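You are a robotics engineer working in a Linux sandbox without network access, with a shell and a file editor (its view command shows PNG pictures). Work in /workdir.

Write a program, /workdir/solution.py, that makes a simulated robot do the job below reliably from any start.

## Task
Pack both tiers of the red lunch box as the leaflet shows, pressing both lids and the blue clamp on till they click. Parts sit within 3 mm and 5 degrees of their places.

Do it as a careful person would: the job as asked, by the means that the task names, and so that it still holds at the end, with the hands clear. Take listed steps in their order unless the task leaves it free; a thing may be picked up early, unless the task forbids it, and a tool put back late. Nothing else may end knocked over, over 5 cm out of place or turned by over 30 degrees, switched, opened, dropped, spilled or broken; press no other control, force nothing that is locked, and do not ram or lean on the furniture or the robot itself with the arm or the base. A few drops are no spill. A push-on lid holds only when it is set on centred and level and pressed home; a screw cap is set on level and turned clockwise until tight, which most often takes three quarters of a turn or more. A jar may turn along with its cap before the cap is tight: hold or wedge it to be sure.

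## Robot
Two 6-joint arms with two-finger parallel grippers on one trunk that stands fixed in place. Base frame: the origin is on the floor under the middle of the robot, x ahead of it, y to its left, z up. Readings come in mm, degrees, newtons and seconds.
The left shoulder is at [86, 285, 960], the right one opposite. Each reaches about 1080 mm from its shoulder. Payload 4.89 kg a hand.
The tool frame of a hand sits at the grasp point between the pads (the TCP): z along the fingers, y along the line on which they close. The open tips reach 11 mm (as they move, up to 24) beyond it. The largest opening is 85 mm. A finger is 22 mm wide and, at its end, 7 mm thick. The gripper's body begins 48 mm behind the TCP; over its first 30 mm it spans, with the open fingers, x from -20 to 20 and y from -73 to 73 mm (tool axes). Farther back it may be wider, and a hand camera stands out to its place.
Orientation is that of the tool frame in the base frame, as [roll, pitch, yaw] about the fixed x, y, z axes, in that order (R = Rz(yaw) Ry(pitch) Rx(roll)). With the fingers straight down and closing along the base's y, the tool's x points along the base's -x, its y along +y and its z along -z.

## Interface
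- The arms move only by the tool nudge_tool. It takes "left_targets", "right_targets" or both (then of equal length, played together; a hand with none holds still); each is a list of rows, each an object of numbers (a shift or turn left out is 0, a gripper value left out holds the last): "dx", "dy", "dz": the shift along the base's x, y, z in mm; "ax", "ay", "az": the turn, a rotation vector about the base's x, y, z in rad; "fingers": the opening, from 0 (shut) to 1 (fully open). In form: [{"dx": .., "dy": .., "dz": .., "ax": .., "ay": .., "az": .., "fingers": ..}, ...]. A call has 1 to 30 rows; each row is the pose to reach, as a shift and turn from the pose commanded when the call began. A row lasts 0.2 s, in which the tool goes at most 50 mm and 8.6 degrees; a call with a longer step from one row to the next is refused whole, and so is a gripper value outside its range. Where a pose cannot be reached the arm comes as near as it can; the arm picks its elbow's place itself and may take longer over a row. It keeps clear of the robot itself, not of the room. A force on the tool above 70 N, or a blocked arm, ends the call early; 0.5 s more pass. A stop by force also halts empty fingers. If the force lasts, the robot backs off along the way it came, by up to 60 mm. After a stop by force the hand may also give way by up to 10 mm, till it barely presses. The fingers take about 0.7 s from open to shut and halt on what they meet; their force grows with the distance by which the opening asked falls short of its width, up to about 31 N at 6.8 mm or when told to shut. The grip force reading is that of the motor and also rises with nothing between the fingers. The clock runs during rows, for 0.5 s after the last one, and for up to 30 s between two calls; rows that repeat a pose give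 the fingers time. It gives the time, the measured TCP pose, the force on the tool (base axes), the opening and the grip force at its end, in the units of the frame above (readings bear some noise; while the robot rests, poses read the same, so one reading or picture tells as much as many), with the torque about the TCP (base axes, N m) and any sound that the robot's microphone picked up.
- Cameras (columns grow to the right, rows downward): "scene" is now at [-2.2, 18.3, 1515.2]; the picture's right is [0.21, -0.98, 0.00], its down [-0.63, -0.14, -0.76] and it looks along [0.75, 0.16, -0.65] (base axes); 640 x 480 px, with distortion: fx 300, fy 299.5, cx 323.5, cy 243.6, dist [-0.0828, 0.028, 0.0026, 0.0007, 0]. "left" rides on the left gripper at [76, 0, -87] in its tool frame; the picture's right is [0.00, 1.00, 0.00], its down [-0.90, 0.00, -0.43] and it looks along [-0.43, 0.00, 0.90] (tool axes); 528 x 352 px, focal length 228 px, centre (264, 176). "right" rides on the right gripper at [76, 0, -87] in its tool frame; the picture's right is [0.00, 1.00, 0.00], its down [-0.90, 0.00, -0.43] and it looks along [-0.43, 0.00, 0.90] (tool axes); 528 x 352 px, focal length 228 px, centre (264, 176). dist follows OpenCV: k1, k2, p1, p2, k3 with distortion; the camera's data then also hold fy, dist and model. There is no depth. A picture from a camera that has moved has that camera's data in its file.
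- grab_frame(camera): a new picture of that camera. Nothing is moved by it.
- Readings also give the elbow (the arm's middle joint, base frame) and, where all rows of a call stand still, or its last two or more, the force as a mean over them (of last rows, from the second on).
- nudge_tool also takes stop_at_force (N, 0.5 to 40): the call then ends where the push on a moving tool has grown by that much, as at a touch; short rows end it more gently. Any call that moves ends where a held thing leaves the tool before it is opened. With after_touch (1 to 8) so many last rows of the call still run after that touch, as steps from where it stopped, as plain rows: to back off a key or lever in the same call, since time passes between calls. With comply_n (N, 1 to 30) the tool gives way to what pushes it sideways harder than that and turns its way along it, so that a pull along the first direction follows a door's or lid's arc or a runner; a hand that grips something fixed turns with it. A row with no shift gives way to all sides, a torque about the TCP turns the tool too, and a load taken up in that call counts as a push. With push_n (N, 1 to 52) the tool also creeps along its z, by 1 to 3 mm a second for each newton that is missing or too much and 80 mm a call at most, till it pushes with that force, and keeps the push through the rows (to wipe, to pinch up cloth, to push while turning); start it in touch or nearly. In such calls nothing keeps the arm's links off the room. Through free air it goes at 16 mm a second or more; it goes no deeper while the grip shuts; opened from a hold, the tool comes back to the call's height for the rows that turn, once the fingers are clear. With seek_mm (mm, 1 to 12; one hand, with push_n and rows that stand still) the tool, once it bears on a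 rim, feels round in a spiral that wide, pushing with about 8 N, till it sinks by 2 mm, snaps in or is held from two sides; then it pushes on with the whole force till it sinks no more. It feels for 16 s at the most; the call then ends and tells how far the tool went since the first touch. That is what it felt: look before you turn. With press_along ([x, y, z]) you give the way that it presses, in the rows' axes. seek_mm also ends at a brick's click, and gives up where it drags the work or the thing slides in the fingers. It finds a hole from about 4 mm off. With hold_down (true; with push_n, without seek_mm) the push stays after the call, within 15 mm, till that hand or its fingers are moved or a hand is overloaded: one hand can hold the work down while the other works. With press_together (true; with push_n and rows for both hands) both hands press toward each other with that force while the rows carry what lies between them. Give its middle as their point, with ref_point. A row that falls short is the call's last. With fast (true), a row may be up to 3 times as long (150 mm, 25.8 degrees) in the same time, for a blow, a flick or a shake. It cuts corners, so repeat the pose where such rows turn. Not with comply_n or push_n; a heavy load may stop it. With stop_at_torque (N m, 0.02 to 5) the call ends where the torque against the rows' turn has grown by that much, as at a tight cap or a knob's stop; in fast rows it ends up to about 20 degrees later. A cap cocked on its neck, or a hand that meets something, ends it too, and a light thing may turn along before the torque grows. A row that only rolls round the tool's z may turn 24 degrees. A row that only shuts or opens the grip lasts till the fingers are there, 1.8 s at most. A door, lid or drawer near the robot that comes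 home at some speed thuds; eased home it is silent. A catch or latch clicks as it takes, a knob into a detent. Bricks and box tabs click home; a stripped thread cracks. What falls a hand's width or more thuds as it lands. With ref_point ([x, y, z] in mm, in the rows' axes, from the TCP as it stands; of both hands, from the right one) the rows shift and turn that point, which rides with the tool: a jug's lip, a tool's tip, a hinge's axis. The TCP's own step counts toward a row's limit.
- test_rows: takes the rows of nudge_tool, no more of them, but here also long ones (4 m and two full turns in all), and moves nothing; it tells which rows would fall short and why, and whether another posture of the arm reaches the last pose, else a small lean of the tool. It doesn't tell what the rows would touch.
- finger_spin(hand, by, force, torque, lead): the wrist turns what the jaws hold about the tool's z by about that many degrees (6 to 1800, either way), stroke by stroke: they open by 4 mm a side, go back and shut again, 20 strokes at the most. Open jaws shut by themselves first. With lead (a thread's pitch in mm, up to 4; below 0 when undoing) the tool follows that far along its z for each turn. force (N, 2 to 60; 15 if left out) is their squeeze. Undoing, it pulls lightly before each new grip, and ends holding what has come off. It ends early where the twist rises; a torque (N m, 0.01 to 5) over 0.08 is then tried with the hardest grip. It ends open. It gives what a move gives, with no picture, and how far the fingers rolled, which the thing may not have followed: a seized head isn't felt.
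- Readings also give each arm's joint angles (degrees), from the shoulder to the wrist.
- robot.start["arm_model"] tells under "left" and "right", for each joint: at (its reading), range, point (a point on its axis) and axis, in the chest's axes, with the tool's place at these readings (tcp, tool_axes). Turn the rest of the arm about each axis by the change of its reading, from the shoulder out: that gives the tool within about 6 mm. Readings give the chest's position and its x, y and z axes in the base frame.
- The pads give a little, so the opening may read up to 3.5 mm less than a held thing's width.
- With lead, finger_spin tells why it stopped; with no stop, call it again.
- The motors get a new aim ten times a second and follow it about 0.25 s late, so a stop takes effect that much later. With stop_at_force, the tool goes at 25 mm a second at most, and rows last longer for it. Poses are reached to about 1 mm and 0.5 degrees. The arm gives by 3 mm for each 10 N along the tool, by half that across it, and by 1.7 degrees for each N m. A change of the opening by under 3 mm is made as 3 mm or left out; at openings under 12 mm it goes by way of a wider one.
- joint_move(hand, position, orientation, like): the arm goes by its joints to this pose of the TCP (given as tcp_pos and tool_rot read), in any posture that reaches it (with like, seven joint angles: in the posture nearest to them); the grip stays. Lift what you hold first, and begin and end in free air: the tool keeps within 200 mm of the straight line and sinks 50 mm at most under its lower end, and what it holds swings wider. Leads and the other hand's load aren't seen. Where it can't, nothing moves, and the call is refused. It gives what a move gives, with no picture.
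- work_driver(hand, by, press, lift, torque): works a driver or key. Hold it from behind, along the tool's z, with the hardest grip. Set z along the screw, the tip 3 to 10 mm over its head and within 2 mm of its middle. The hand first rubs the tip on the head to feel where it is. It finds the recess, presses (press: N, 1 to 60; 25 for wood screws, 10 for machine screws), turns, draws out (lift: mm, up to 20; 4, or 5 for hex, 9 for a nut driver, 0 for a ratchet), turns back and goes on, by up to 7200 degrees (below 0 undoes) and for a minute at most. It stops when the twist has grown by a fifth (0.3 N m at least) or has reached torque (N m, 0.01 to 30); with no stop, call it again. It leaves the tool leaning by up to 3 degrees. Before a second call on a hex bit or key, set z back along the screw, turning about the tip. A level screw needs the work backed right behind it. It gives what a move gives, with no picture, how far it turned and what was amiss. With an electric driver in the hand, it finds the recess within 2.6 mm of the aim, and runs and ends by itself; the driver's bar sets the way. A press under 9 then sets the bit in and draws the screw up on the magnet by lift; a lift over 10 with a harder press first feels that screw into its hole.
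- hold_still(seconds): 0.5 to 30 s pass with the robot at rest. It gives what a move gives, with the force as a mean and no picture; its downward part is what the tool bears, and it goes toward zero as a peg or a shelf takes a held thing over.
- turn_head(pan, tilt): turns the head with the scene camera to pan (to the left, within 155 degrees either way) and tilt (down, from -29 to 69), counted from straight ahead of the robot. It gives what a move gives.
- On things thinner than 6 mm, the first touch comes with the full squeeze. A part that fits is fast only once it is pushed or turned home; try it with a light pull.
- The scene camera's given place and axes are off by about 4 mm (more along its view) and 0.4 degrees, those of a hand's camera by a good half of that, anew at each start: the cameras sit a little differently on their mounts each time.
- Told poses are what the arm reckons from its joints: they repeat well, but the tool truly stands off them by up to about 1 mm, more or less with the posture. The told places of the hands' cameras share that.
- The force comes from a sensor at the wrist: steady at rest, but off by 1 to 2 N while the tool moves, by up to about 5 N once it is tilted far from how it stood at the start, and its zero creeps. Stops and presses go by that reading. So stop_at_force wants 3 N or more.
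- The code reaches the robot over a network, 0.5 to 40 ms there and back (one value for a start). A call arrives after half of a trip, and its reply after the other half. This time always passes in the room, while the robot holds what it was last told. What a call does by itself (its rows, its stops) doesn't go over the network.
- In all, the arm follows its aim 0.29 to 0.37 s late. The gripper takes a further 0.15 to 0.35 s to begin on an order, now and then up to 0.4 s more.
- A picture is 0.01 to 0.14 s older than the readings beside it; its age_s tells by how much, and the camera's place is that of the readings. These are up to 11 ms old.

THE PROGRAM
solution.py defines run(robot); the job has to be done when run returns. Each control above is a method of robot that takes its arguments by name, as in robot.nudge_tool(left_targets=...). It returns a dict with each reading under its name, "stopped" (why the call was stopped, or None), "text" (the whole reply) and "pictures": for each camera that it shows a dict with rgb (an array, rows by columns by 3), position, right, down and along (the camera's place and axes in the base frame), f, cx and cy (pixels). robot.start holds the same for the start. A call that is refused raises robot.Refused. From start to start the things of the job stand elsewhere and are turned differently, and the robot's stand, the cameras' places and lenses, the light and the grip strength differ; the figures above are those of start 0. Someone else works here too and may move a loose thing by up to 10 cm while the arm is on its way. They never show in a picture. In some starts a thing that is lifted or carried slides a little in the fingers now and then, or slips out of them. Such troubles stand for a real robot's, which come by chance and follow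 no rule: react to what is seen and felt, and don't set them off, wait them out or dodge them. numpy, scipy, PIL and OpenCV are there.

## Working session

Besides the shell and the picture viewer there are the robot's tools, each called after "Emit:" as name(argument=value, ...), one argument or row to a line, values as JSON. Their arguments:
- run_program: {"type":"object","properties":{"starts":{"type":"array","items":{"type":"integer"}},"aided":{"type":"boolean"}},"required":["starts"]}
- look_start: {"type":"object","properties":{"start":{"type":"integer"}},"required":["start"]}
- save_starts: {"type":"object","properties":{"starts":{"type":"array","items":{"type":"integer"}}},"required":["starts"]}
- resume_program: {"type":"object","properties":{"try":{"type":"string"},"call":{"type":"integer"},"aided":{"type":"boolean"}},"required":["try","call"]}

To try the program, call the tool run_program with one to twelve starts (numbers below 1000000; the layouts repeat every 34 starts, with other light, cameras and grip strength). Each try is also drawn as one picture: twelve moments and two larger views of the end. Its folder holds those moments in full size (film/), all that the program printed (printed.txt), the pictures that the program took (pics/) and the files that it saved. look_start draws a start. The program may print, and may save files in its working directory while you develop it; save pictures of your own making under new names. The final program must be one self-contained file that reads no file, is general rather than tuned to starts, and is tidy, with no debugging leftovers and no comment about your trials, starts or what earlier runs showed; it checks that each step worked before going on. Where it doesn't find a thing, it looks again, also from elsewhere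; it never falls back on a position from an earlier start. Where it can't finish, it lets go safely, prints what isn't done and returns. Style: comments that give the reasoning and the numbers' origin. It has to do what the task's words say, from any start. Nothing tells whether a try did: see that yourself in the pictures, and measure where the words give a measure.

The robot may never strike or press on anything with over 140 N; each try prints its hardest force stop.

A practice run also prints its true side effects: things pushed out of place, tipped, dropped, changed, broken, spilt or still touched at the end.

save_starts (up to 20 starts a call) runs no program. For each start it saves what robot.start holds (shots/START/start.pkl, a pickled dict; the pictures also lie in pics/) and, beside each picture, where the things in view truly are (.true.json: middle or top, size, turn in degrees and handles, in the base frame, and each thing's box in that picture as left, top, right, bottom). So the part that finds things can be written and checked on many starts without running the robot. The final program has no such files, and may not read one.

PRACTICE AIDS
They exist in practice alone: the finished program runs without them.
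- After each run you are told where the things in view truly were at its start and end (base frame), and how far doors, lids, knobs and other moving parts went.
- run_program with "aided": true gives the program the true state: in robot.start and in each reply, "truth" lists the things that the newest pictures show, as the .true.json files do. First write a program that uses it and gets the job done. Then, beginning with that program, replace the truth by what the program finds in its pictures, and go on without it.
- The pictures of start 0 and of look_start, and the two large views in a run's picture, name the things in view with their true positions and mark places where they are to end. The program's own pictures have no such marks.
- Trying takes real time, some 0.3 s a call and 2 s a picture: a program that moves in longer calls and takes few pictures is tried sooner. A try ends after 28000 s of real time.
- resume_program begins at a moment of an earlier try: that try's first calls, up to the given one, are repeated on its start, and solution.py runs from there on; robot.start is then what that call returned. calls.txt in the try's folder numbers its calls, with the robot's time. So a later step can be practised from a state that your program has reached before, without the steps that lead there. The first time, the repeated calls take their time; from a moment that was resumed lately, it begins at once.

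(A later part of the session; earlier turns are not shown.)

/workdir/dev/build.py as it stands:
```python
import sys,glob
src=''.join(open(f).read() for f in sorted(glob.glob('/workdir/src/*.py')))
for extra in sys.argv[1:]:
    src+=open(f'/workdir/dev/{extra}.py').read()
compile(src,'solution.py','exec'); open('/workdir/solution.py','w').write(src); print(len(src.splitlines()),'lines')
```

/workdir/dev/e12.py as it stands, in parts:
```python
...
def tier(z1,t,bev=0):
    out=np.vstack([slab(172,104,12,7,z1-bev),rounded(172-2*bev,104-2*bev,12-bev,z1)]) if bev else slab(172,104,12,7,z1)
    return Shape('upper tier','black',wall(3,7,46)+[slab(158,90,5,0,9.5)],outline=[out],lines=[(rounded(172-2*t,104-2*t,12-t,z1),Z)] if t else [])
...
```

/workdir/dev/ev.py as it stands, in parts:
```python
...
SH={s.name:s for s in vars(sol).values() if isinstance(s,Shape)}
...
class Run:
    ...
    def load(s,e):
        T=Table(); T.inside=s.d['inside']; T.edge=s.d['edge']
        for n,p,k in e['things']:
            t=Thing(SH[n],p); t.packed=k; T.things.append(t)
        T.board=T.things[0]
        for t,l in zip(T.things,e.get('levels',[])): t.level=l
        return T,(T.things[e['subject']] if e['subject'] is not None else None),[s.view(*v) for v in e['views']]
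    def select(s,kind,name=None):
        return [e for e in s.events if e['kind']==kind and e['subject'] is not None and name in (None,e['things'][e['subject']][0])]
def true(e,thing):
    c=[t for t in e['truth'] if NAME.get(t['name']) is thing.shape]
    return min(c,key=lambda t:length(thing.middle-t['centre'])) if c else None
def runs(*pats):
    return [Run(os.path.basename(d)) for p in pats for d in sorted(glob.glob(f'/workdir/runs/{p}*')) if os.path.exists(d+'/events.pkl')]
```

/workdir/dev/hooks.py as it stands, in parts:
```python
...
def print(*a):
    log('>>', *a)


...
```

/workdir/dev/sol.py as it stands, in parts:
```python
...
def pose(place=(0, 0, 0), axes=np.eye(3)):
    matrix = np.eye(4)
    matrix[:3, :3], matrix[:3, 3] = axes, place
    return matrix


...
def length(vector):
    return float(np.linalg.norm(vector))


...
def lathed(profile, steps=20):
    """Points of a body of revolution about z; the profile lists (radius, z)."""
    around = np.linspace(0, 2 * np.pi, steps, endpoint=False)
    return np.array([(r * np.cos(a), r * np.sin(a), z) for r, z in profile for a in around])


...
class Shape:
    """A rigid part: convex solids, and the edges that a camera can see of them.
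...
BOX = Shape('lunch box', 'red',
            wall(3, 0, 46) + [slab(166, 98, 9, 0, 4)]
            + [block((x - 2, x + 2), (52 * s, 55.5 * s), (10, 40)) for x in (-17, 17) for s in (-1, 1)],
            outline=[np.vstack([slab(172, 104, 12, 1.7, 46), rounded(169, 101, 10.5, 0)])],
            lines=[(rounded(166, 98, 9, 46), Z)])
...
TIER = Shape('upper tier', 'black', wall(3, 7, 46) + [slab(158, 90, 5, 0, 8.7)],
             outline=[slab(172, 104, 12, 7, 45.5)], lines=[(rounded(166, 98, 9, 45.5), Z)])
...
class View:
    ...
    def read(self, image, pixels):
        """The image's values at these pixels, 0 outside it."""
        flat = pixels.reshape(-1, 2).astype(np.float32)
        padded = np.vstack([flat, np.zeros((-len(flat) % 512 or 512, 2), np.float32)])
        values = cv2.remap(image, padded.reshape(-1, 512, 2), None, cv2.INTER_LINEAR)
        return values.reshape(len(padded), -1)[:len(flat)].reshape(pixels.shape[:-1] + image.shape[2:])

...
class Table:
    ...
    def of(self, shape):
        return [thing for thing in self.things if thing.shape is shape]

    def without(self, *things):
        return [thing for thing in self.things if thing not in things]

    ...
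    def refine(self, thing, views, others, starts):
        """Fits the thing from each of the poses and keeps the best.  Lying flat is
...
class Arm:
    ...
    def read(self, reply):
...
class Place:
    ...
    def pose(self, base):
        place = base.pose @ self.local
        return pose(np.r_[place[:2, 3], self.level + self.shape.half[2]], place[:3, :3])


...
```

```bash
cd /workdir/dev; cat st_close.py; grep -h "close" ../runs/03[0-4]*/log.txt | head -5; cat exp13.py; grep -n "close_on" -A22 hooks.py | head -40
```

```text
import glob,re,collections,sys,numpy as np
D=collections.defaultdict(list)
for pat in sys.argv[1:]:
  for f in sorted(glob.glob(f'/workdir/runs/{pat}*/log.txt')):
    name=None
    for l in open(f):
        m=re.search(r'MOVE (.*) (left|right)',l)
        if m: name=m[1]
        m=re.search(r'close w([\d.]+) (True|False) \S+ (.*)',l)
        if m and m[3].strip():
            s=[tuple(map(float,x.split('/'))) for x in m[3].split()]
            D[name,m[1]].append((len(s),s[0][0],s[0][1],s[-1][0],s[-1][1],m[2]=='True',f.split('/')[-2][:3]+f.split('/')[-2][9:]))
for k,v in sorted(D.items()):
    a=np.array([x[:6] for x in v],float)
    print(k,len(v),'tries',np.bincount(a[:,0].astype(int))[1:],'fail',int((a[:,5]==0).sum()),'open1',np.percentile(a[:,1],(0,50,100)),'F1',np.percentile(a[:,2],(0,10,50,90,100)).round(1),'Fend max',a[:,4].max(),v[a[:,4].argmax()][6])
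[77]   close w2.9 True 2.7/32.7 
[137]   close w52.0 True 47.6/1.8 47.6/1.9
[169]   close w52.0 True 47.6/2.0 47.6/1.9
[209]   close w52.0 True 49.0/0.7 49.0/1.0
[252]   close w52.0 True 49.3/0.8 49.3/0.9


def run(robot):
    def order(w, n=1, **k):
        return robot.nudge_tool(left_targets=[dict(fingers=(w - 0.4) / 85, **k)] * n)
    def s(r):
        return f"{r['left_width']}/{r['left_grasp_force']}{'!' if r['stopped'] else ''}"
    out = []
    # time course around the arrival
    line = []
    for k, pre in enumerate(list(range(40, 86, 3)) * 2):
        a = order(pre, 2); b = order(18.6, 1, dz=0.6 * (-1) ** k); c = robot.hold_still(seconds=0.5); d = robot.hold_still(seconds=0.5)
        line.append(f"{pre}:{s(b)}({b['time_s'] - a['time_s']:.1f})>{s(c)}>{s(d)}")
    out.append(' '.join(line))
    for n in (1, 7):
        line = []
        for k in range(24):
            a = order(36, 2); a = order(36, 2, dx=1.2 * (-1) ** k, dy=-0.9 * (-1) ** k); b = order(18.6, n); c = robot.hold_still(seconds=0.5)
            line.append(f"{s(b)}({b['time_s'] - a['time_s']:.1f})>{s(c)}")
        out.append(f'n{n} ' + ' '.join(line))
    open('out.txt', 'w').write('\n'.join(out))
149:@_wrap(Arm, 'close_on')
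150-def _(f, arm, grip):
151-    out = []; sense = arm.sense
152-    def logged(*a):
153-        r = sense(*a); out.append(f'{arm.opening}/{r[2]:.1f}'); return r
154-    arm.sense = logged
155-    try:
156-        r = f(arm, grip)
157-    finally:
158-        del arm.sense
159-    log(f'  close w{grip.width:.1f} {r} {arm.opening}/{arm.squeeze}', ' '.join(out))
160-    return r
161-
162-
163-@_wrap(Arm, 'go')
164-def _(f, arm, target, *a, **k):
165-    r = f(arm, target, *a, **k)
166-    if r and arm.tool[2, 3] - target[2, 3] > 2 and (not arm.load or arm.load.shape.form != 'flat'):
167-        log(f'  stop {arm.tool[2, 3] - target[2, 3]:.1f} above; F {arm.tool[:3, :3].T @ arm.force} T {arm.tool[:3, :3].T @ arm.torque}')
168-    return r
169-
170-
171-@_wrap(Job, 'let_go')
```

```bash
cd /workdir/dev; python st_close.py 031 032 033 034; cut -c1-900 ../runs/037_start122/out.txt; cut -c1-600 ../runs/036_start122/out.txt; cut -c1-600 ../runs/035_start122/out.txt
```

```text
('broccoli', '23.8') 80 tries [80] fail 0 open1 [21.2 22.  22.4] F1 [ 5.2  6.6  9.6 12.3 15. ] Fend max 15.0 031106
('omelette slice', '20.3') 6 tries [5 0 0 0 0 1] fail 0 open1 [17.6 18.4 18.5] F1 [0.2 0.8 1.4 2.2 2.9] Fend max 2.9 033120
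('omelette slice', '40.3') 71 tries [69  2] fail 0 open1 [35.3 37.7 38.4] F1 [0.  0.8 1.1 1.7 3.1] Fend max 3.1 031102
('rice roll', '32.4') 3 tries [3] fail 0 open1 [28.9 30.4 30.4] F1 [1.  1.  1.2 1.9 2.1] Fend max 2.1 031106
('rice roll', '52.0') 104 tries [104] fail 0 open1 [47.2 49.1 49.8] F1 [0.7 0.9 1.2 1.6 2.1] Fend max 2.1 033119
('salad cup', '45.0') 38 tries [37  0  0  0  0  0  0  1] fail 1 open1 [41.5 44.8 45.2] F1 [ 0.1  4.5 17.8 20.  20.9] Fend max 20.9 033117
('sausage', '17.6') 5 tries [5] fail 0 open1 [17.3 17.6 17.7] F1 [ 9.2 10.1 11.9 16.5 16.6] Fend max 16.6 034126
('sausage', '44.0') 67 tries [67] fail 0 open1 [42.  42.4 42.9] F1 [ 5.4  6.7  8.3 10.8 11.2] Fend max 11.2 031106
('stew cup', '45.0') 32 tries [32] fail 0 open1 [44.4 44.8 45.3] F1 [ 4.4 16.5 17.8 20.  21.1] Fend max 21.1 034126
('toast finger', '23.9') 1 tries [1] fail 0 open1 [22.4 22.4 22.4] F1 [2.1 2.1 2.1 2.1 2.1] Fend max 2.1 031103
('toast finger', '24.4') 3 tries [0 0 3] fail 0 open1 [22.8 22.8 22.9] F1 [0.  0.  0.1 0.2 0.2] Fend max 1.9 033137
('toast finger', '52.7') 23 tries [19  4] fail 0 open1 [51.3 51.6 52.1] F1 [0.5 0.6 1.  1.4 1.6] Fend max 1.8 031109
('toast finger', '53.3') 50 tries [12 15 23] fail 0 open1 [51.5 52.  52.5] F1 [0.  0.1 0.4 0.8 1.7] Fend max 1.7 033111
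('tomato', '23.8') 26 tries [16  3  5  0  0  2] fail 2 open1 [21.6 22.7 23.2] F1 [0.  0.1 0.8 1.6 2. ] Fend max 2.0 031110
('tomato', '24.6') 46 tries [ 5 14 14 11  2] fail 0 open1 [22.7 23.2 23.8] F1 [0.  0.1 0.1 0.6 0.9] Fend max 1.6 034126
40:16.1/15.2(1.2)>18.4/0.1>18.4/0.0 43:18.4/0.1(1.2)>18.4/0.1>18.4/0.0 46:18.4/0.0(1.2)>18.4/0.0>18.4/0.0 49:18.4/0.1(1.4)>18.4/0.1>18.4/0.0 52:18.4/0.0(1.4)>18.4/0.0>18.4/0.1 55:18.4/0.0(1.4)>18.4/0.0>18.4/0.1 58:18.4/0.1(1.4)>18.4/0.1>18.4/0.0 61:18.4/0.1(2.0)>18.4/0.1>18.4/0.1 64:18.4/0.0(1.4)>18.4/0.1>18.4/0.1 67:17.9/0.1(2.0)>17.9/0.1>17.9/0.0 70:17.9/0.1(1.6)>17.9/0.1>17.9/0.1 73:17.9/0.0(1.6)>17.9/0.0>17.9/0.0 76:17.9/0.1(1.6)>17.9/0.0>17.9/0.1 79:17.7/0.1(1.4)>17.7/0.0>17.7/0.1 82:18.4/0.0(1.6)>18.4/0.2>18.4/0.1 85:18.9/0.1(1.6)>18.9/0.1>18.9/0.0 40:18.9/0.1(1.2)>18.9/0.1>18.9/0.1 43:18.9/0.0(1.2)>18.9/0.1>18.9/0.0 46:18.9/0.0(1.4)>18.9/0.0>18.9/0.0 49:18.9/0.1(1.2)>18.9/0.1>18.9/0.0 52:18.9/0.0(1.4)>18.9/0.1>18.9/0.0 55:18.9/0.1(1.4)>18.9/0.0>18.9/0.2 58:18.9/0.0(1.4)>18.9/0.1>18.9/0.0 61:17.9/0.1(1.4)>17.9/0.2>17.9/0.0 64:17.9/0.1(1.6)>17.9/0.1>17.9/0.1 67:17.9/0.1(1.8)>17.9/0.
n1 18.4/0.0(1.4)>18.4/0.1 18.4/0.0(1.4)>18.4/0.1 18.4/0.1(1.2)>18.4/0.0 18.4/0.0(1.2)>18.4/0.1 18.4/0.0(1.2)>18.4/0.0 18.4/0.0(1.2)>18.4/0.1 18.4/0.1(1.4)>18.4/0.1 18.4/0.1(1.4)>18.4/0.2 18.4/0.1(1.2)>18.4/0.0 18.4/0.7(1.2)>18.4/0.1 18.4/0.0(1.6)>18.4/0.0 18.4/0.3(1.2)>18.4/0.1 18.4/0.0(1.2)>18.4/0.1 18.4/0.1(1.2)>18.4/0.0 18.4/0.0(1.2)>18.4/0.1 18.4/0.1(1.2)>18.4/0.1 18.4/0.1(1.2)>18.4/0.1 18.4/0.2(1.2)>18.4/0.0 18.4/0.0(1.2)>18.4/0.0 18.4/0.1(1.2)>18.4/0.0 18.4/0.1(1.2)>18.4/0.1 18.4/0.2(1.2)>18.4/0.1 18.4/0.0(1.2)>18.4/0.1 18.4/0.2(1.2)>18.4/0.1
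n7 18.4/0.0(2.4)>18.4/0.0 18.4/0.1(2.4)>18.4/0.0 18.4/0.0(2.4)>18.4/0.0 18.4/0.0(2.4)>18.4/0.1 18.4/0.1(2.4)>18.4/0.0 18.4/0.2(2.4)>18.4/0.1 18.4/0.1(2.4)>18.4/0.1 18.4/0.1(2.6)>18.4/0.1 18.4/0.1(2.4)>18.4/0.0 18.4/0.2(2.4)>18.4/0.0 18.4/0.0(2.4)>18.4/0.1 18.4/0.0(2.4)>18.4/0.1 18.4/0.1(2.4)>18.4/0.1 18.4/0.1(2.4)>18.4/0.1 18.4/0.1(2.4)>18.4/0.0 18.4/0.1(2.4)>18.4/0.1 18.4/0.1(2.4)>18.4/0.1 18.4/0.1(2.4)>18.4/0.0 18.4/0.1(2.4)>18.4/0.1 18.4/0.0(2.4)>18.4/0.0 18.4/0.1(2.4)>18.4/0.1 18.4/0.1(2.4)>18.4/0.1 18.4/0.0(2.4)>18.4/0.0 18.4/0.0(2.4)>18.4/0.2cut: ../runs/036_start122/out.txt: No such file or directory
cut: ../runs/035_start122/out.txt: No such file or directory
```

```bash
cd /workdir/dev; python lg.py 034_start122 600 640 | cut -c1-260; sed -n '617,626p' ../runs/034_start122/calls.txt | cut -c1-220; cat e42.py
```

```text
== 034_start122
[600] let go at bottom 62.7 F [-0.5 0.2 0.3] opening 37.5>53.3
[609] follow upper tier s0.69 moved [-0. -0. 0.] 0.02 err [0.4 0.9 0.2] yaw 0.2 tilt 0/0
[609] locate omelette slice r15 True at [805. 138.3 805.8] s0.87 moved 0.9 err [0. 1.3 0.8] yaw -0.4 tilt 0/0 
[609] check omelette slice ok [-0.4 0.3 0. ] turn 0.6 TRUE [-0.1 0.7 -0. ] tilt 0
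[616] locate omelette slice r15 True at [941.1 139.7 742.1] s0.84 moved 0.5 err [0.1 0.7 0.1] yaw 0.2 tilt 0/0 
[616] MOVE omelette slice left -> [788. -64. 754.1] c5.7 g4.0 w20 lean 10>10 tilt 0>0
[624] ! None stopped in row 6 (left hand): the held thing left the tool; the commanded pose is now the measured one
617 1158.8 s nudge_tool
618 1163.7 s nudge_tool
619 1167.9 s nudge_tool
620 1171.1 s nudge_tool
621 1171.1 s grab_frame
622 1172.1 s nudge_tool
623 1174.3 s nudge_tool
624 1176.5 s nudge_tool
625 1178.5 s nudge_tool
626 1179.5 s hold_still
from ev import *
ims=[]
for a in sys.argv[1:]:
    n,c=a.split(':'); r=Run(n); k=max(x for x in r.files if x<=int(c)); ims.append((255*(cv2.imread(r.files[k])[:,:,::-1]/255.)**.7).astype(np.uint8))
sheet(ims,2)
```

```bash
cd /workdir/dev; python e42.py 034_start122:621 034_start122:616 034_start122:640 034_start122:660; python lg.py 034_start122 624 680 | cut -c1-200 | head -20; ls ../runs/034_start122; ls ../runs/037_start122
```

```text
== 034_start122
[624] ! None stopped in row 6 (left hand): the held thing left the tool; the commanded pose is now the measured one
[659] close w20.3 True 16.8/1.1 18.4/0.2 18.4/0.1 17.2/0.1 17.2/0.1 17.2/0.1 16.8/1.2
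[669] let go at bottom 11.2 F [-1.5 -0.2 -0.2] opening 16.3>36.3
[677] locate omelette slice r15 True at [786.4 -64.1 754.1] s0.60 moved 1.8 err [-1.6 1.9 0.1] yaw -2.3 tilt 0/0 
[677] MOVE omelette slice left -> place c3.6 g0.0 w40 lean 0>0 tilt 0>0
calls.txt
events.pkl
film
film.png
log.txt
pics
printed.txt
solution.py
calls.txt
film
film.png
out.txt
printed.txt
solution.py
```

View /workdir/tmp/a.png

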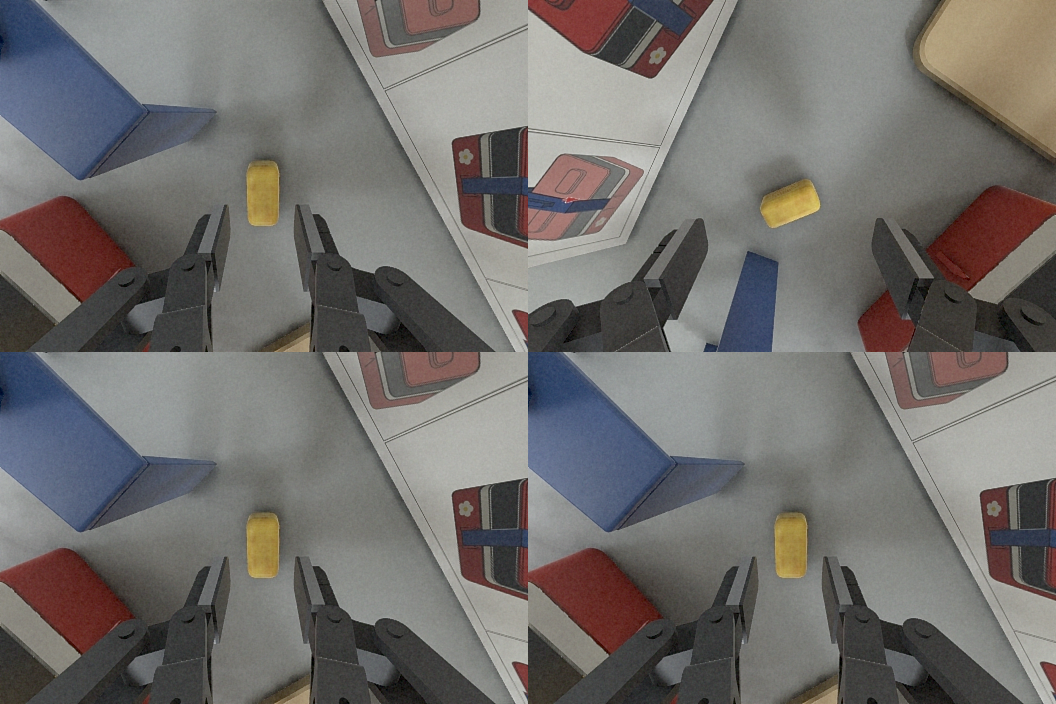

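```bash
cd /workdir/dev; cat > exp14.py <<'E'


def run(robot):
    def order(w, n=1, **k):
        return robot.nudge_tool(left_targets=[dict(fingers=(w - 0.4) / 85, **k)] * n)
    def s(r):
        return f"{r['left_width']}/{r['left_grasp_force']}{'!' if r['stopped'] else ''}"
    out = []
    for ask in (21, 20.4, 20, 19.7, 19.4, 19.1, 18.8, 18.5, 18.2, 17.9):
        line = []
        for k in range(4):
            a = order(36 + 3 * k, 2); b = order(ask, 1, dx=0.6 * (-1) ** k); c = robot.hold_still(seconds=0.5); d = robot.hold_still(seconds=0.5)
            line.append(f"{s(b)}({b['time_s'] - a['time_s']:.1f})>{s(c)}>{s(d)} z{d['left_contact_force'][2]}")
        out.append(f'{ask}: ' + ' | '.join(line))
    open('out.txt', 'w').write('\n'.join(out))
E
python build.py hooks exp14
```

```text
2453 lines
```

Emit:
resume_program(
  try="034_start122",
  call=623,
  aided=true,
)

```text
start 122: the program ran to its end; ended at 1366 s after 160 calls; force stops 0; side effects: bx egg is still touched; picture: runs/038_start122/film.png
truly, at the start (base frame, mm): lunch box middle [770.0, 140.0, 753.0], turned -95.0 degrees; box divider middle [667.0, 197.0, 747.0], turned -2.0 degrees; side dish tier middle [795.0, 345.0, 753.0], turned 2.0 degrees; rice roll middle [958.0, -130.0, 745.0], turned -178.0 degrees; rice roll middle [645.0, -278.0, 757.0], turned -30.0 degrees; rice roll middle [748.0, -315.0, 752.0], turned -178.0 degrees; sesame toast finger middle [946.0, -200.0, 747.0], turned -123.0 degrees; sesame toast finger middle [887.0, -261.0, 752.0], turned -77.0 degrees; salad cup middle [960.0, -18.0, 743.0], turned -139.0 degrees; stew cup middle [891.0, -131.0, 755.0], turned -138.0 degrees; omelette slice middle [941.0, 139.0, 742.0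], turned 53.0 degrees; omelette slice middle [865.0, 128.0, 742.0], turned 87.0 degrees; small sausage middle [601.0, 120.0, 739.0], turned 175.0 degrees; small sausage middle [716.0, -153.0, 751.0], turned 112.0 degrees; cherry tomato middle [749.0, -236.0, 753.0], turned -168.0 degrees; cherry tomato middle [765.0, 16.0, 753.0], turned -66.0 degrees
truly, at the end (base frame, mm): lunch box middle [769.0, 140.0, 753.0], turned -95.0 degrees; side dish tier middle [769.0, 140.0, 808.0], turned -95.0 degrees; salad cup middle [775.0, 198.0, 807.0], turned -86.0 degrees; stew cup middle [764.0, 81.0, 807.0], turned -65.0 degrees; omelette slice middle [944.0, 143.0, 742.0], turned 53.0 degrees; omelette slice middle [805.0, 137.0, 805.0], turned 85.0 degrees; small sausage middle [601.0, 120.0, 739.0], turned 175.0 degrees; small sausage middle [716.0, -153.0, 751.0], turned 112.0 degrees; cherry tomato middle [749.0, -236.0, 753.0], turned -168.0 degrees; cherry tomato middle [765.0, 16.0, 753.0], turned -66.0 degrees; broccoli floret middle [663.0, -157.0, 754.0], turned 149.0 degrees; broccoli floret middle [582.0, -47.0, 742.0], turned -6.0 degrees; sealing lid middle [769.0, 140.0, 781.0], turned 85.0 degrees; lid clamp middle [928.0, 251.0, 787.0], turned 6.0 degrees; lunch box leaflet middle [1126.0, 23.0, 863.0], turned -92.0 degrees; cypress board middle [770.0, -140.0, 736.0], turned -90.0 degrees
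```

```bash
cat /workdir/runs/038*/out.txt
```

```text
21: 20.5/0.0(1.2)>20.5/0.1>20.5/0.0 z-0.1 | 20.7/0.0(1.2)>20.7/0.1>20.7/0.0 z-0.6 | 20.7/0.1(1.2)>20.7/0.1>20.7/0.1 z-0.7 | 20.7/0.1(1.2)>20.7/0.1>20.7/0.1 z-0.8
20.4: 20.0/0.5(1.2)>20.0/0.1>20.0/0.3 z-1.2 | 20.0/0.1(1.2)>20.0/0.0>20.0/0.1 z-0.6 | 20.0/0.0(1.2)>20.0/0.1>20.0/0.1 z-0.7 | 20.0/0.0(1.2)>20.0/0.1>20.0/0.1 z-0.9
20: 20.0/0.1(1.2)>20.0/0.0>20.0/0.0 z-0.9 | 20.0/0.1(1.2)>20.0/0.1>20.0/0.1 z-0.5 | 20.0/0.1(1.2)>20.0/0.0>20.0/0.0 z-0.3 | 20.0/0.0(1.4)>20.0/0.1>20.0/0.1 z-1.0
19.7: 19.6/1.2(1.2)>19.6/0.7>19.6/1.0 z-0.9 | 20.0/0.6(1.2)>20.0/1.0>20.0/0.8 z-0.5 | 19.1/1.4(1.4)>19.1/0.6>19.6/0.9 z-1.0 | 20.0/0.7(1.2)>19.6/0.4>20.0/1.1 z-1.2
19.4: 19.6/0.9(1.2)>19.1/0.6>19.1/1.0 z-1.1 | 19.6/0.8(1.2)>19.6/0.8>19.6/1.2 z-0.6 | 19.1/0.6(1.2)>19.1/0.5>19.1/1.4 z0.1 | 19.6/0.9(1.2)>19.6/1.5>19.6/1.3 z-0.3
19.1: 19.1/1.3(1.2)>18.9/0.5>18.9/0.5 z-0.5 | 17.9/1.9(1.4)>17.9/2.1>17.9/2.3 z-1.0 | 19.1/0.8(1.4)>19.1/0.8>19.1/0.8 z-0.3 | 18.9/0.1!(1.9)>18.9/0.1>18.9/0.0 z-0.6
18.8: 18.9/0.1(1.2)>18.9/0.0>18.9/0.1 z-1.0 | 18.9/0.1(1.2)>18.9/0.1>18.9/0.0 z-1.1 | 18.9/0.1(1.2)>18.9/0.1>18.9/0.0 z-1.3 | 18.9/0.1(1.2)>18.9/0.0>18.9/0.1 z-0.8
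18.5: 17.9/0.0(1.2)>17.9/0.1>17.9/0.0 z-0.7 | 17.9/0.0(1.2)>17.9/0.1>17.9/0.1 z-1.0 | 17.9/0.1(1.4)>17.9/0.1>17.9/0.1 z-1.0 | 17.9/0.0(1.2)>17.9/0.1>17.9/0.0 z-0.8
18.2: 17.9/0.1(1.4)>17.9/0.1>17.9/0.2 z-0.7 | 17.9/0.0(1.2)>17.9/0.1>17.9/0.1 z-1.1 | 17.9/0.1(1.2)>17.9/0.1>17.9/0.1 z-1.1 | 17.9/0.1(1.4)>17.9/0.1>17.9/0.1 z-0.8
17.9: 17.7/1.0(1.2)>17.7/0.8>17.7/1.4 z-1.1 | 17.7/0.1(1.2)>17.7/0.3>17.7/0.2 z-0.3 | 17.7/0.0(1.2)>17.7/0.1>17.7/0.0 z-1.2 | 17.7/0.0(1.4)>17.7/0.1>17.7/0.0 z-0.4
```

```bash
cd /workdir/dev; grep -n "close w" ../runs/034_start122/log.txt | cut -c1-80 | head -14; grep -H "close w40.3" ../runs/03[1-4]*/log.txt | awk 'NF>6 || $6 ~ /^3[56]/' | cut -c9-150; grep -H "close w52.0" ../runs/03[1-4]*/log.txt | awk 'NF>6 || $6 ~ /^4[67]/' | cut -c9-150
```

```text
8:[78]   close w2.9 True 2.8/20.0 
18:[119]   close w52.0 True 49.2/1.0 49.2/1.4
27:[174]   close w52.0 True 49.2/1.9 49.2/1.4
36:[225]   close w52.0 True 49.7/0.8 49.7/0.8
44:[274]   close w53.3 True 52.0/0.6 52.0/0.7
52:[329]   close w53.3 True 51.5/0.7 52.0/0.3 52.0/0.1 51.5/0.9
56:[369]   close w53.3 True 51.5/0.5 52.4/0.0 51.5/0.7
64:[406]   close w6.0 True 6.0/24.4 
72:[443]   close w3.0 True 2.8/19.7 
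82:[489]   close w45.0 True 44.4/17.8 44.4/18.0
89:[521]   close w45.0 True 44.4/18.2 44.4/18.1
97:[550]   close w45.0 True 44.9/19.5 44.9/19.4
105:[589]   close w40.3 True 37.5/0.7 37.5/0.8
114:[659]   close w20.3 True 16.8/1.1 18.4/0.2 18.4/0.1 17.2/0.1 17.2/0.1 17.2/0
031_start102/log.txt:[653]   close w40.3 True 35.4/3.0 35.4/3.1
031_start102/log.txt:[685]   close w40.3 True 35.4/2.2 35.4/2.8
031_start102/log.txt:[718]   close w40.3 True 36.4/1.7 36.4/1.8
031_start103/log.txt:[546]   close w40.3 True 36.7/1.8 36.7/1.6
031_start103/log.txt:[612]   close w40.3 True 36.7/1.6 36.7/1.6
031_start106/log.txt:[771]   close w40.3 True 36.8/1.8 36.8/1.7
031_start107/log.txt:[586]   close w40.3 True 36.8/1.5 36.8/1.2
033_start111/log.txt:[635]   close w40.3 True 36.8/1.1 36.8/1.7
033_start113/log.txt:[583]   close w40.3 True 35.3/2.8 35.3/2.7
033_start120/log.txt:[737]   close w40.3 True 37.3/0.7 38.1/0.6 37.3/1.0
033_start137/log.txt:[633]   close w40.3 True 36.4/1.9 36.4/1.6
034_start126/log.txt:[586]   close w40.3 True 37.1/0.4 38.1/0.0 37.1/0.7
034_start127/log.txt:[601]   close w40.3 True 35.3/3.4 35.3/2.8
034_start127/log.txt:[742]   close w40.3 True 36.3/1.6 36.3/1.8
031_start102/log.txt:[137]   close w52.0 True 47.6/1.8 47.6/1.9
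031_start102/log.txt:[169]   close w52.0 True 47.6/2.0 47.6/1.9
031_start102/log.txt:[324]   close w52.0 True 47.3/1.5 47.3/1.6
031_start102/log.txt:[356]   close w52.0 True 47.3/2.2 47.3/1.8
031_start107/log.txt:[240]   close w52.0 True 47.5/1.3 47.5/1.5
031_start109/log.txt:[187]   close w52.0 True 47.2/1.8 47.2/1.8
031_start109/log.txt:[227]   close w52.0 True 47.6/1.6 47.6/1.6
031_start109/log.txt:[276]   close w52.0 True 47.2/1.6 47.2/1.6
031_start110/log.txt:[197]   close w52.0 True 47.6/1.8 47.6/1.6
033_start119/log.txt:[158]   close w52.0 True 47.5/2.0 47.5/2.1
033_start119/log.txt:[203]   close w52.0 True 47.2/2.0 47.2/1.8
033_start137/log.txt:[208]   close w52.0 True 47.6/1.8 47.6/1.8
034_start121/log.txt:[173]   close w52.0 True 47.5/2.3 47.5/2.1
034_start121/log.txt:[213]   close w52.0 True 47.3/1.9 47.3/1.6
034_start123/log.txt:[216]   close w52.0 True 47.7/1.5 47.7/1.5
034_start124/log.txt:[191]   close w52.0 True 47.5/1.6 47.5/1.5
034_start126/log.txt:[150]   close w52.0 True 47.7/1.4 47.7/1.6
034_start127/log.txt:[141]   close w52.0 True 47.9/2.3 47.9/1.7
034_start127/log.txt:[188]   close w52.0 True 47.9/0.8 47.9/1.4
```

```bash
cd /workdir/dev; sed -n '582,590p' ../runs/034_start122/calls.txt; python lg.py 034_start122 570 590 | cut -c1-150; cat > exp14.py <<'E'


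def run(robot):
    def order(w, n=1, **k):
        return robot.nudge_tool(left_targets=[dict(fingers=(w - 0.4) / 85, **k)] * n)
    out = []
    for pre in (43.5, 47, 56, 43.5, 47, 56):
        line, peaks = [], []
        for k in range(40):
            a = order(pre + (k % 4) * 0.3, 2); b = order(37.9, 1, dz=0.6 * (-1) ** k); c = robot.hold_still(seconds=0.5); d = robot.hold_still(seconds=0.5)
            line.append((b['left_width'], b['left_grasp_force'], d['left_width'], d['left_grasp_force'], bool(b['stopped'])))
        a = np.array(line, float)
        out.append(f"{pre}: b {np.percentile(a[:, 0], (0, 10, 50, 90, 100))} F {np.percentile(a[:, 1], (0, 50, 90, 100))} d {np.percentile(a[:, 2], (0, 10, 50, 90, 100))} F {np.percentile(a[:, 3], (0, 10, 50, 100))} stops {a[:, 4].sum()} odd {[(k, x) for k, x in enumerate(line) if x[1] > 4]}")
    open('out.txt', 'w').write('\n'.join(out))
E
python build.py hooks exp14
```

```text
582 1097.0 s grab_frame
583 1098.0 s nudge_tool
584 1100.2 s nudge_tool
585 1102.6 s nudge_tool
586 1103.6 s hold_still
587 1104.6 s hold_still
588 1105.7 s hold_still
589 1106.7 s hold_still
590 1107.9 s nudge_tool
== 034_start122
[570] follow upper tier s0.61 moved [ 0.8 -0.6 -0. ] -0.03 err [ 1.1 -0.7 0.1] yaw 0.1 tilt 0/0
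[570] locate stew cup r15 True at [764. 81. 807.2] s0.63 moved 1.4 err [0. 0. 0.2] yaw 0.0 tilt 0/0 
[570] check stew cup ok [ 0.3 -1.2 0. ] turn 0.0 TRUE [ 1. 0.2 -0. ] tilt 0
[578] locate omelette slice r15 True at [865.3 128.8 742.1] s0.71 moved 0.5 err [0.3 0.8 0.1] yaw -0.1 tilt 0/0 
[578] MOVE omelette slice left -> place c2.3 g1.4 w40 lean 0>0 tilt 0>0
[589] close w40.3 True 37.5/0.7 37.5/0.8
2452 lines
```

Emit:
resume_program(
  try="034_start122",
  call=584,
  aided=true,
)

```text
start 122: the program ran to its end; ended at 2229 s after 960 calls; force stops 0; side effects: bx egg is still touched; picture: runs/039_start122/film.png
truly, at the start (base frame, mm): lunch box middle [770.0, 140.0, 753.0], turned -95.0 degrees; box divider middle [667.0, 197.0, 747.0], turned -2.0 degrees; side dish tier middle [795.0, 345.0, 753.0], turned 2.0 degrees; rice roll middle [958.0, -130.0, 745.0], turned -178.0 degrees; rice roll middle [645.0, -278.0, 757.0], turned -30.0 degrees; rice roll middle [748.0, -315.0, 752.0], turned -178.0 degrees; sesame toast finger middle [946.0, -200.0, 747.0], turned -123.0 degrees; sesame toast finger middle [887.0, -261.0, 752.0], turned -77.0 degrees; salad cup middle [960.0, -18.0, 743.0], turned -139.0 degrees; stew cup middle [891.0, -131.0, 755.0], turned -138.0 degrees; omelette slice middle [941.0, 139.0, 742.0], turned 53.0 degrees; omelette slice middle [865.0, 128.0, 742.0], turned 87.0 degrees; small sausage middle [601.0, 120.0, 739.0], turned 175.0 degrees; small sausage middle [716.0, -153.0, 751.0], turned 112.0 degrees; cherry tomato middle [749.0, -236.0, 753.0], turned -168.0 degrees; cherry tomato middle [765.0, 16.0, 753.0], turned -66.0 degrees
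truly, at the end (base frame, mm): lunch box middle [769.0, 140.0, 753.0], turned -95.0 degrees; box divider middle [768.0, 114.0, 751.0], turned -95.0 degrees; side dish tier middle [769.0, 140.0, 808.0], turned -95.0 degrees; rice roll middle [774.0, 205.0, 749.0], turned -94.0 degrees; sesame toast finger middle [764.0, 72.0, 744.0], turned -95.0 degrees; sesame toast finger middle [765.0, 98.0, 744.0], turned -94.0 degrees; salad cup middle [775.0, 198.0, 807.0], turned -86.0 degrees; stew cup middle [764.0, 81.0, 807.0], turned -65.0 degrees; omelette slice middle [941.0, 139.0, 742.0], turned 53.0 degrees; omelette slice middle [865.0, 126.0, 742.0], turned 87.0 degrees; small sausage middle [601.0, 120.0, 739.0], turned 175.0 degrees; small sausage middle [716.0, -153.0, 751.0], turned 112.0 degrees; cherry tomato middle [749.0, -236.0, 753.0], turned -168.0 degrees; cherry tomato middle [765.0, 16.0, 753.0], turned -66.0 degrees; broccoli floret middle [663.0, -157.0, 754.0], turned 149.0 degrees; broccoli floret middle [582.0, -47.0, 742.0], turned -6.0 degrees
```

```bash
cut -c1-500 /workdir/runs/039*/out.txt
```

```text
43.5: b [33.6 36.1 37.5 38.  38.4] F [ 0.   1.   1.7 12.3] d [36.1 36.1 37.5 38.  38.9] F [0.1 0.5 1.2 1.8] stops 6.0 odd [(32, (33.6, 12.3, 38.9, 0.1, False))]
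47: b [36.1 36.3 38.  38.4 38.4] F [0.  0.9 1.4 1.9] d [36.1 36.3 38.  38.4 38.4] F [0.2 0.5 1.  1.8] stops 3.0 odd []
56: b [36.1 36.3 38.  38.4 38.9] F [0.  1.  1.4 2.3] d [36.1 36.1 38.  38.4 38.9] F [0.1 0.6 1.1 1.6] stops 3.0 odd []
43.5: b [32.4 36.3 37.8 38.4 38.9] F [ 0.1  1.   1.6 10.7] d [36.1 36.3 37.8 38.4 38.9] F [0.  0.7 1.1 1.8] stops 2.0 odd [(25, (32.4, 10.7, 37.5, 0.5, False))]
47: b [36.1 37.2 38.  38.4 38.9] F [0.  1.2 1.5 1.6] d [36.1 37.4 38.  38.4 38.9] F [0.1 0.6 1.1 1.8] stops 2.0 odd []
56: b [36.1 36.3 38.  38.4 38.9] F [0.3 1.  1.4 1.8] d [36.1 36.3 38.  38.4 38.9] F [0.6 0.7 1.1 1.7] stops 0.0 odd []
```

```bash
cd /workdir/dev; cat st_place.py; python st_place.py 033 034
```

```text
import glob,re,collections,sys,numpy as np
np.set_printoptions(suppress=True,precision=1,linewidth=200)
D=collections.defaultdict(list)
num=r'\[\s*(\S+)\s+(\S+)\s+\S+\s*\]'
for pat in sys.argv[1:]:
  for f in sorted(glob.glob(f'/workdir/runs/{pat}*/log.txt')):
    name=None
    for l in open(f):
        m=re.search(r'MOVE (.*) (left|right) -> place .* g(\S+)',l)
        if m: name=m[1]; g=float(m[3]); arm=m[2]
        m=re.search(r'\[(\d+)\]\s+check (.*) (ok|OFF) '+num+r' turn (\S+) TRUE '+num,l)
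        if m and m[2]==name:
            v=[float(m[k]) for k in (4,5,7,8,6)]; name=None
            if max(abs(v[2]),abs(v[3]))<8: D[m[2]].append((v+[g,arm=='left'],f.split('/')[-2][:3]+' '+f.split('/')[-2][9:]+':'+m[1]))
for k,v in D.items():
    a=np.array([x[0] for x in v]); e=a[:,:2]-a[:,2:4]
    print(f'{k[:10]:10} n{len(v)} true mean',a[:,2:4].mean(0),'sd',a[:,2:4].std(0),'>2:',int((np.hypot(a[:,2],a[:,3])>2).sum()),'| meas-true mean',np.median(e,0),'sd',np.percentile(abs(e),68,axis=0),'max',abs(e).max(0))
    if k=='toast finger': print(' '.join(f'{x[1]}({x[0][2]},g{x[0][5]})' for x in v if abs(x[0][2])>1.5))
divider    n19 true mean [-0.1  0.1] sd [0.5 0.5] >2: 0 | meas-true mean [0.1 0.1] sd [0.4 0.6] max [0.8 1.4]
rice roll  n59 true mean [0. 0.] sd [0.7 0.6] >2: 1 | meas-true mean [0.1 0. ] sd [0.5 0.4] max [2. 1.]
toast fing n43 true mean [0. 0.] sd [1.3 0.7] >2: 4 | meas-true mean [0.1 0. ] sd [0.6 0.5] max [3.1 1.4]
033 111:317(1.7,g1.0) 033 111:387(2.6,g1.1) 033 114:499(-2.8,g2.1) 033 114:524(-1.8,g1.1) 033 115:552(1.6,g1.0) 033 119:360(2.4,g1.0) 033 120:297(-1.6,g1.0) 034 105:319(2.3,g1.0) 034 121:283(-1.6,g1.0) 034 124:431(-1.7,g1.1)
salad cup  n24 true mean [0.4 0.1] sd [1.  0.6] >2: 2 | meas-true mean [-0.2 -0.2] sd [0.5 0.5] max [1.5 1.3]
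stew cup   n22 true mean [-0.2 -0.1] sd [1.  0.8] >2: 4 | meas-true mean [-0.1  0.6] sd [0.7 1.2] max [2.2 2.4]
omelette s n44 true mean [ 0.1 -0.3] sd [0.6 0.8] >2: 0 | meas-true mean [-0.2 -0.1] sd [0.6 0.5] max [1.1 1.6]
sausage    n41 true mean [ 0.1 -0.1] sd [0.7 0.9] >2: 2 | meas-true mean [-0.2  0.1] sd [0.6 0.4] max [1.2 1.1]
tomato     n37 true mean [-0.2  0.1] sd [0.7 0.9] >2: 4 | meas-true mean [0.  0.4] sd [0.4 0.7] max [1.4 1.7]
broccoli   n2 true mean [ 0.1 -0.8] sd [0.2 0.1] >2: 0 | meas-true mean [-0.1  0.2] sd [0.1 0.4] max [0.2 0.5]
```

```bash
cd /workdir/dev; nproc; cat two.sh; cat > e45.py <<'E'
from ev import *
import sys
name=sys.argv[1]; sh=SH[name]
cases=[]
for r in runs('033','034'):
    for e in r.select('locate',name):
        if e['things'][e['subject']][2] and len(e['views'])<=3: cases.append((r,e))
cases=[c for c in cases if not (c[0].name.endswith('105') and c[1]['call']>530)]
loaded=[(r,e)+r.load(e) for r,e in cases]
def variant(rim,lines):
    return Shape(sh.name,sh.colour,[lathed([(18.8,0),(23,27)],24)],outline=[lathed([(18.3,0),rim],24)],lines=[(lathed([l],32),Z) for l in lines],form='round')
V={'now':((22.4,27),[]),'r23':((23,27),[]),'g20.5,25':((22.8,27),[(20.5,25)]),'g20,23':((22.8,27),[(20,23)]),'g20.5,27':((22.8,27),[(20.5,26.9)]),'g19.5,25':((22.8,27),[(19.5,25)])}
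for k,v in V.items():
    S=variant(*v); out=[]
    for r,e,T,t,vs in loaded:
        tr=true(e,t); tier=T.of(TIER)[0]; tt=true(e,tier)
        if not tr or not tt: continue
        t2=copy.copy(t); t2.shape=S; others=T.without(t)
        T.refine(t2,vs,others,[t.pose@pose(4*w) for w in (0*X,X,-X,Y,-Y)])
        out.append(np.r_[(t2.middle-tr['centre']-(tier.middle-tt['centre']))[:2],t2.score])
    a=np.array(out); d=np.hypot(a[:,0],a[:,1]); print(k,len(a),'mean',a[:,:2].mean(0),'rms',np.sqrt((d**2).mean()).round(2),'top',np.sort(d)[-4:],'score',np.percentile(a[:,2],(0,50)))
E
time python e45.py "stew cup"
```

```text
2
export OMP_NUM_THREADS=1 OPENBLAS_NUM_THREADS=1
python -c "import data"
python "$@" 0 > ../tmp/o1.txt 2>&1 & python "$@" 1 > ../tmp/o2.txt 2>&1; wait; cat ../tmp/o1.txt ../tmp/o2.txt
now 23 mean [ 0.32 -0.13] rms 1.34 top [1.76 2.16 2.38 2.53] score [0.45 0.63]
r23 23 mean [0.01 0.01] rms 0.74 top [0.93 0.99 1.   1.81] score [0.54 0.72]
g20.5,25 23 mean [-0.09  0.03] rms 0.88 top [1.21 1.28 1.29 1.64] score [0.51 0.63]
g20,23 23 mean [ 0.1  -0.05] rms 0.77 top [1.   1.07 1.26 1.82] score [0.47 0.61]
g20.5,27 23 mean [0.17 0.06] rms 0.98 top [1.18 1.27 1.65 2.69] score [0.46 0.62]
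g19.5,25 23 mean [0.01 0.1 ] rms 0.77 top [1.03 1.11 1.18 1.76] score [0.49 0.68]
real	0m27.889s
user	0m27.624s
sys	0m0.291s
```

```bash
cd /workdir/dev; python - <<'E'
s=open('e45.py').read()
s=s.replace("def variant(rim,lines):","def variant(rim,lines,b=18.3):").replace("lathed([(18.3,0),rim]","lathed([(b,0),rim]")
import re
s=re.sub(r"V=\{.*\n","V={'now':((22.4,27),[]),'r22.7':((22.7,27),[]),'r23':((23,27),[]),'r23 b18.8':((23,27),[],18.8),'r23 b17.8':((23,27),[],17.8),'r23.3':((23.3,27),[]),'r23.3 b18.8':((23.3,27),[],18.8),'r23.6':((23.6,27),[])}\n",s)
open('e45.py','w').write(s)
E
export OMP_NUM_THREADS=1; python e45.py "stew cup" > ../tmp/o1.txt & python e45.py "salad cup" > ../tmp/o2.txt; wait; cat ../tmp/o1.txt ../tmp/o2.txt
```

```text
now 23 mean [ 0.32 -0.13] rms 1.34 top [1.76 2.16 2.38 2.53] score [0.45 0.63]
r22.7 23 mean [ 0.15 -0.  ] rms 0.94 top [1.13 1.15 1.92 2.54] score [0.47 0.64]
r23 23 mean [0.01 0.01] rms 0.74 top [0.93 0.99 1.   1.81] score [0.54 0.72]
r23 b18.8 23 mean [ 0.06 -0.11] rms 0.79 top [1.   1.04 1.06 2.3 ] score [0.55 0.7 ]
r23 b17.8 23 mean [0.03 0.13] rms 0.77 top [1.05 1.09 1.21 1.38] score [0.5  0.67]
r23.3 23 mean [ 0.03 -0.01] rms 0.72 top [0.89 0.93 0.96 1.73] score [0.61 0.77]
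r23.3 b18.8 23 mean [ 0.09 -0.13] rms 0.77 top [0.98 1.02 1.03 2.26] score [0.61 0.74]
r23.6 23 mean [ 0.01 -0.03] rms 0.73 top [0.91 0.95 0.96 1.75] score [0.61 0.74]
now 28 mean [-0.14  0.27] rms 2.86 top [ 1.45  5.65  7.33 11.34] score [0.26 0.61]
r22.7 28 mean [-0.14  0.23] rms 2.82 top [ 1.17  5.47  7.59 11.21] score [0.25 0.68]
r23 28 mean [-0.06  0.25] rms 2.96 top [ 1.22  5.49  7.11 12.36] score [0.25 0.78]
r23 b18.8 28 mean [0.   0.29] rms 2.84 top [ 1.41  5.06  6.91 11.76] score [0.23 0.76]
r23 b17.8 28 mean [-0.11  0.24] rms 2.91 top [ 1.14  5.63  7.1  12.02] score [0.25 0.73]
r23.3 28 mean [0.15 0.08] rms 2.7 top [ 1.34  5.48  5.64 11.34] score [0.25 0.77]
r23.3 b18.8 28 mean [-0.04  0.31] rms 2.66 top [ 1.43  4.92  6.99 10.42] score [0.25 0.75]
r23.6 28 mean [0.09 0.13] rms 2.64 top [ 1.31  5.53  5.57 10.89] score [0.27 0.69]
```

```bash
cd /workdir/dev; cat > e46.py <<'E'
from ev import *
import sys
part=int(sys.argv[-1]); packed=sys.argv[1]=='p'
for name in sys.argv[2:-1][part::2]:
  sh=SH[name]; cases=[]
  for r in runs('033','034'):
    ev=[e for e in r.select('locate',name) if e['things'][e['subject']][2]==packed and len(e['views'])<=3]
    cases+=[(r,e) for e in ev[:3]]
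  loaded=[]
  for r,e in cases[:44]:
    T,t,vs=r.load(e); tr=true(e,t)
    if not tr or length(t.middle-tr['centre'])>4 or t.tilt>10: continue
    base=[b for b in T.of(TIER)+T.of(BOX) if b.packed][0]; tt=true(e,base)
    if packed and not tt: continue
    loaded.append((T,t,vs,np.array(tr['centre'])+(base.middle-tt['centre'] if packed else 0)))
  edges=sh.edges.copy()
  for d in ((-.4,-.4,0),(0,0,0),(.4,.4,0),(.8,.8,0),(0,0,.5),(0,0,-.5)):
    sh.edges=edges.copy(); sh.edges[:,:3]*=1+np.array(d)/sh.half; sh.edges[:,2]+=d[2]
    out=[]
    for T,t,vs,c in loaded:
        t2=copy.copy(t); others=T.without(t)
        T.refine(t2,vs,others,[t.pose@pose(4*w) for w in ((0*X,X,-X,Y,-Y) if packed else (0*X,))])
        out.append(np.r_[(t2.middle-c)[:2],t2.score])
    a=np.array(out); e=np.hypot(a[:,0],a[:,1]); print(name[:8],d,len(a),'rms',np.sqrt((np.minimum(e,3)**2).mean()).round(2),'top',np.sort(e)[-3:],'score',np.percentile(a[:,2],(5,50)),flush=True)
  sh.edges=edges
E
time bash two.sh e46.py l "stew cup" "salad cup"; time timeout 500 bash two.sh e46.py p "toast finger" tomato "omelette slice" sausage
```

```text
stew cup (-0.4, -0.4, 0) 19 rms 1.07 top [1.59 1.79 2.1 ] score [0.53 0.73]
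stew cup (0, 0, 0) 19 rms 0.99 top [1.44 1.49 1.51] score [0.54 0.68]
stew cup (0.4, 0.4, 0) 19 rms 0.98 top [1.44 1.67 1.75] score [0.5  0.58]
stew cup (0.8, 0.8, 0) 19 rms 1.27 top [1.69 2.02 2.42] score [0.42 0.47]
stew cup (0, 0, 0.5) 19 rms 1.18 top [1.76 1.79 1.83] score [0.52 0.59]
stew cup (0, 0, -0.5) 19 rms 1.14 top [1.6  1.76 1.87] score [0.5  0.61]
salad cu (-0.4, -0.4, 0) 18 rms 1.08 top [1.14 1.74 7.01] score [0.48 0.74]
salad cu (0, 0, 0) 18 rms 1.1 top [1.2  1.78 6.5 ] score [0.44 0.68]
salad cu (0.4, 0.4, 0) 18 rms 1.14 top [1.37 1.65 6.46] score [0.36 0.55]
salad cu (0.8, 0.8, 0) 18 rms 1.44 top [1.68 2.45 6.6 ] score [0.34 0.43]
salad cu (0, 0, 0.5) 18 rms 1.15 top [1.08 2.05 6.16] score [0.38 0.56]
salad cu (0, 0, -0.5) 18 rms 1.24 top [1.4  1.76 6.48] score [0.47 0.61]
toast fi (-0.4, -0.4, 0) 40 rms 0.76 top [1.25 1.3  1.55] score [0.51 0.65]
toast fi (0, 0, 0) 40 rms 0.9 top [1.35 1.79 3.1 ] score [0.55 0.67]
toast fi (0.4, 0.4, 0) 40 rms 0.89 top [1.52 1.59 1.97] score [0.47 0.57]
toast fi (0.8, 0.8, 0) 40 rms 1.24 top [1.95 1.96 2.71] score [0.39 0.49]
toast fi (0, 0, 0.5) 40 rms 0.73 top [1.29 1.4  1.57] score [0.5  0.66]
toast fi (0, 0, -0.5) 40 rms 1.02 top [1.66 1.83 1.84] score [0.46 0.6 ]
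omelette (-0.4, -0.4, 0) 43 rms 0.97 top [1.48 1.74 2.1 ] score [0.52 0.65]
omelette (0, 0, 0) 43 rms 0.72 top [1.12 1.22 1.53] score [0.61 0.77]
omelette (0.4, 0.4, 0) 43 rms 0.8 top [1.55 1.58 1.96] score [0.64 0.79]
omelette (0.8, 0.8, 0) 43 rms 1.05 top [2.02 2.52 2.54] score [0.54 0.64]
omelette (0, 0, 0.5) 43 rms 0.83 top [1.24 1.31 1.51] score [0.59 0.74]
omelette (0, 0, -0.5) 43 rms 0.78 top [1.25 1.49 1.55] score [0.52 0.66]
tomato (-0.4, -0.4, 0) 38 rms 0.84 top [1.38 1.49 1.5 ] score [0.47 0.57]
tomato (0, 0, 0) 38 rms 0.77 top [1.37 1.51 1.72] score [0.48 0.62]
tomato (0.4, 0.4, 0) 38 rms 0.69 top [1.08 1.2  1.52] score [0.54 0.66]
tomato (0.8, 0.8, 0) 38 rms 0.79 top [1.26 1.43 1.46] score [0.46 0.58]
tomato (0, 0, 0.5) 38 rms 0.75 top [1.14 1.36 1.7 ] score [0.54 0.66]
tomato (0, 0, -0.5) 38 rms 0.87 top [1.49 1.78 2.08] score [0.48 0.59]
sausage (-0.4, -0.4, 0) 40 rms 1.06 top [1.85 1.86 1.95] score [0.38 0.57]
sausage (0, 0, 0) 40 rms 0.7 top [1.22 1.29 1.5 ] score [0.43 0.62]
sausage (0.4, 0.4, 0) 40 rms 0.64 top [1.03 1.13 1.15] score [0.51 0.76]
sausage (0.8, 0.8, 0) 40 rms 0.68 top [1.11 1.13 1.58] score [0.5  0.71]
sausage (0, 0, 0.5) 40 rms 0.71 top [1.27 1.28 1.32] score [0.46 0.69]
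sausage (0, 0, -0.5) 40 rms 0.86 top [1.25 1.64 4.59] score [0.4  0.57]
real	0m7.988s
user	0m13.841s
sys	0m0.537s

real	2m10.335s
user	3m1.558s
sys	0m5.732s
```

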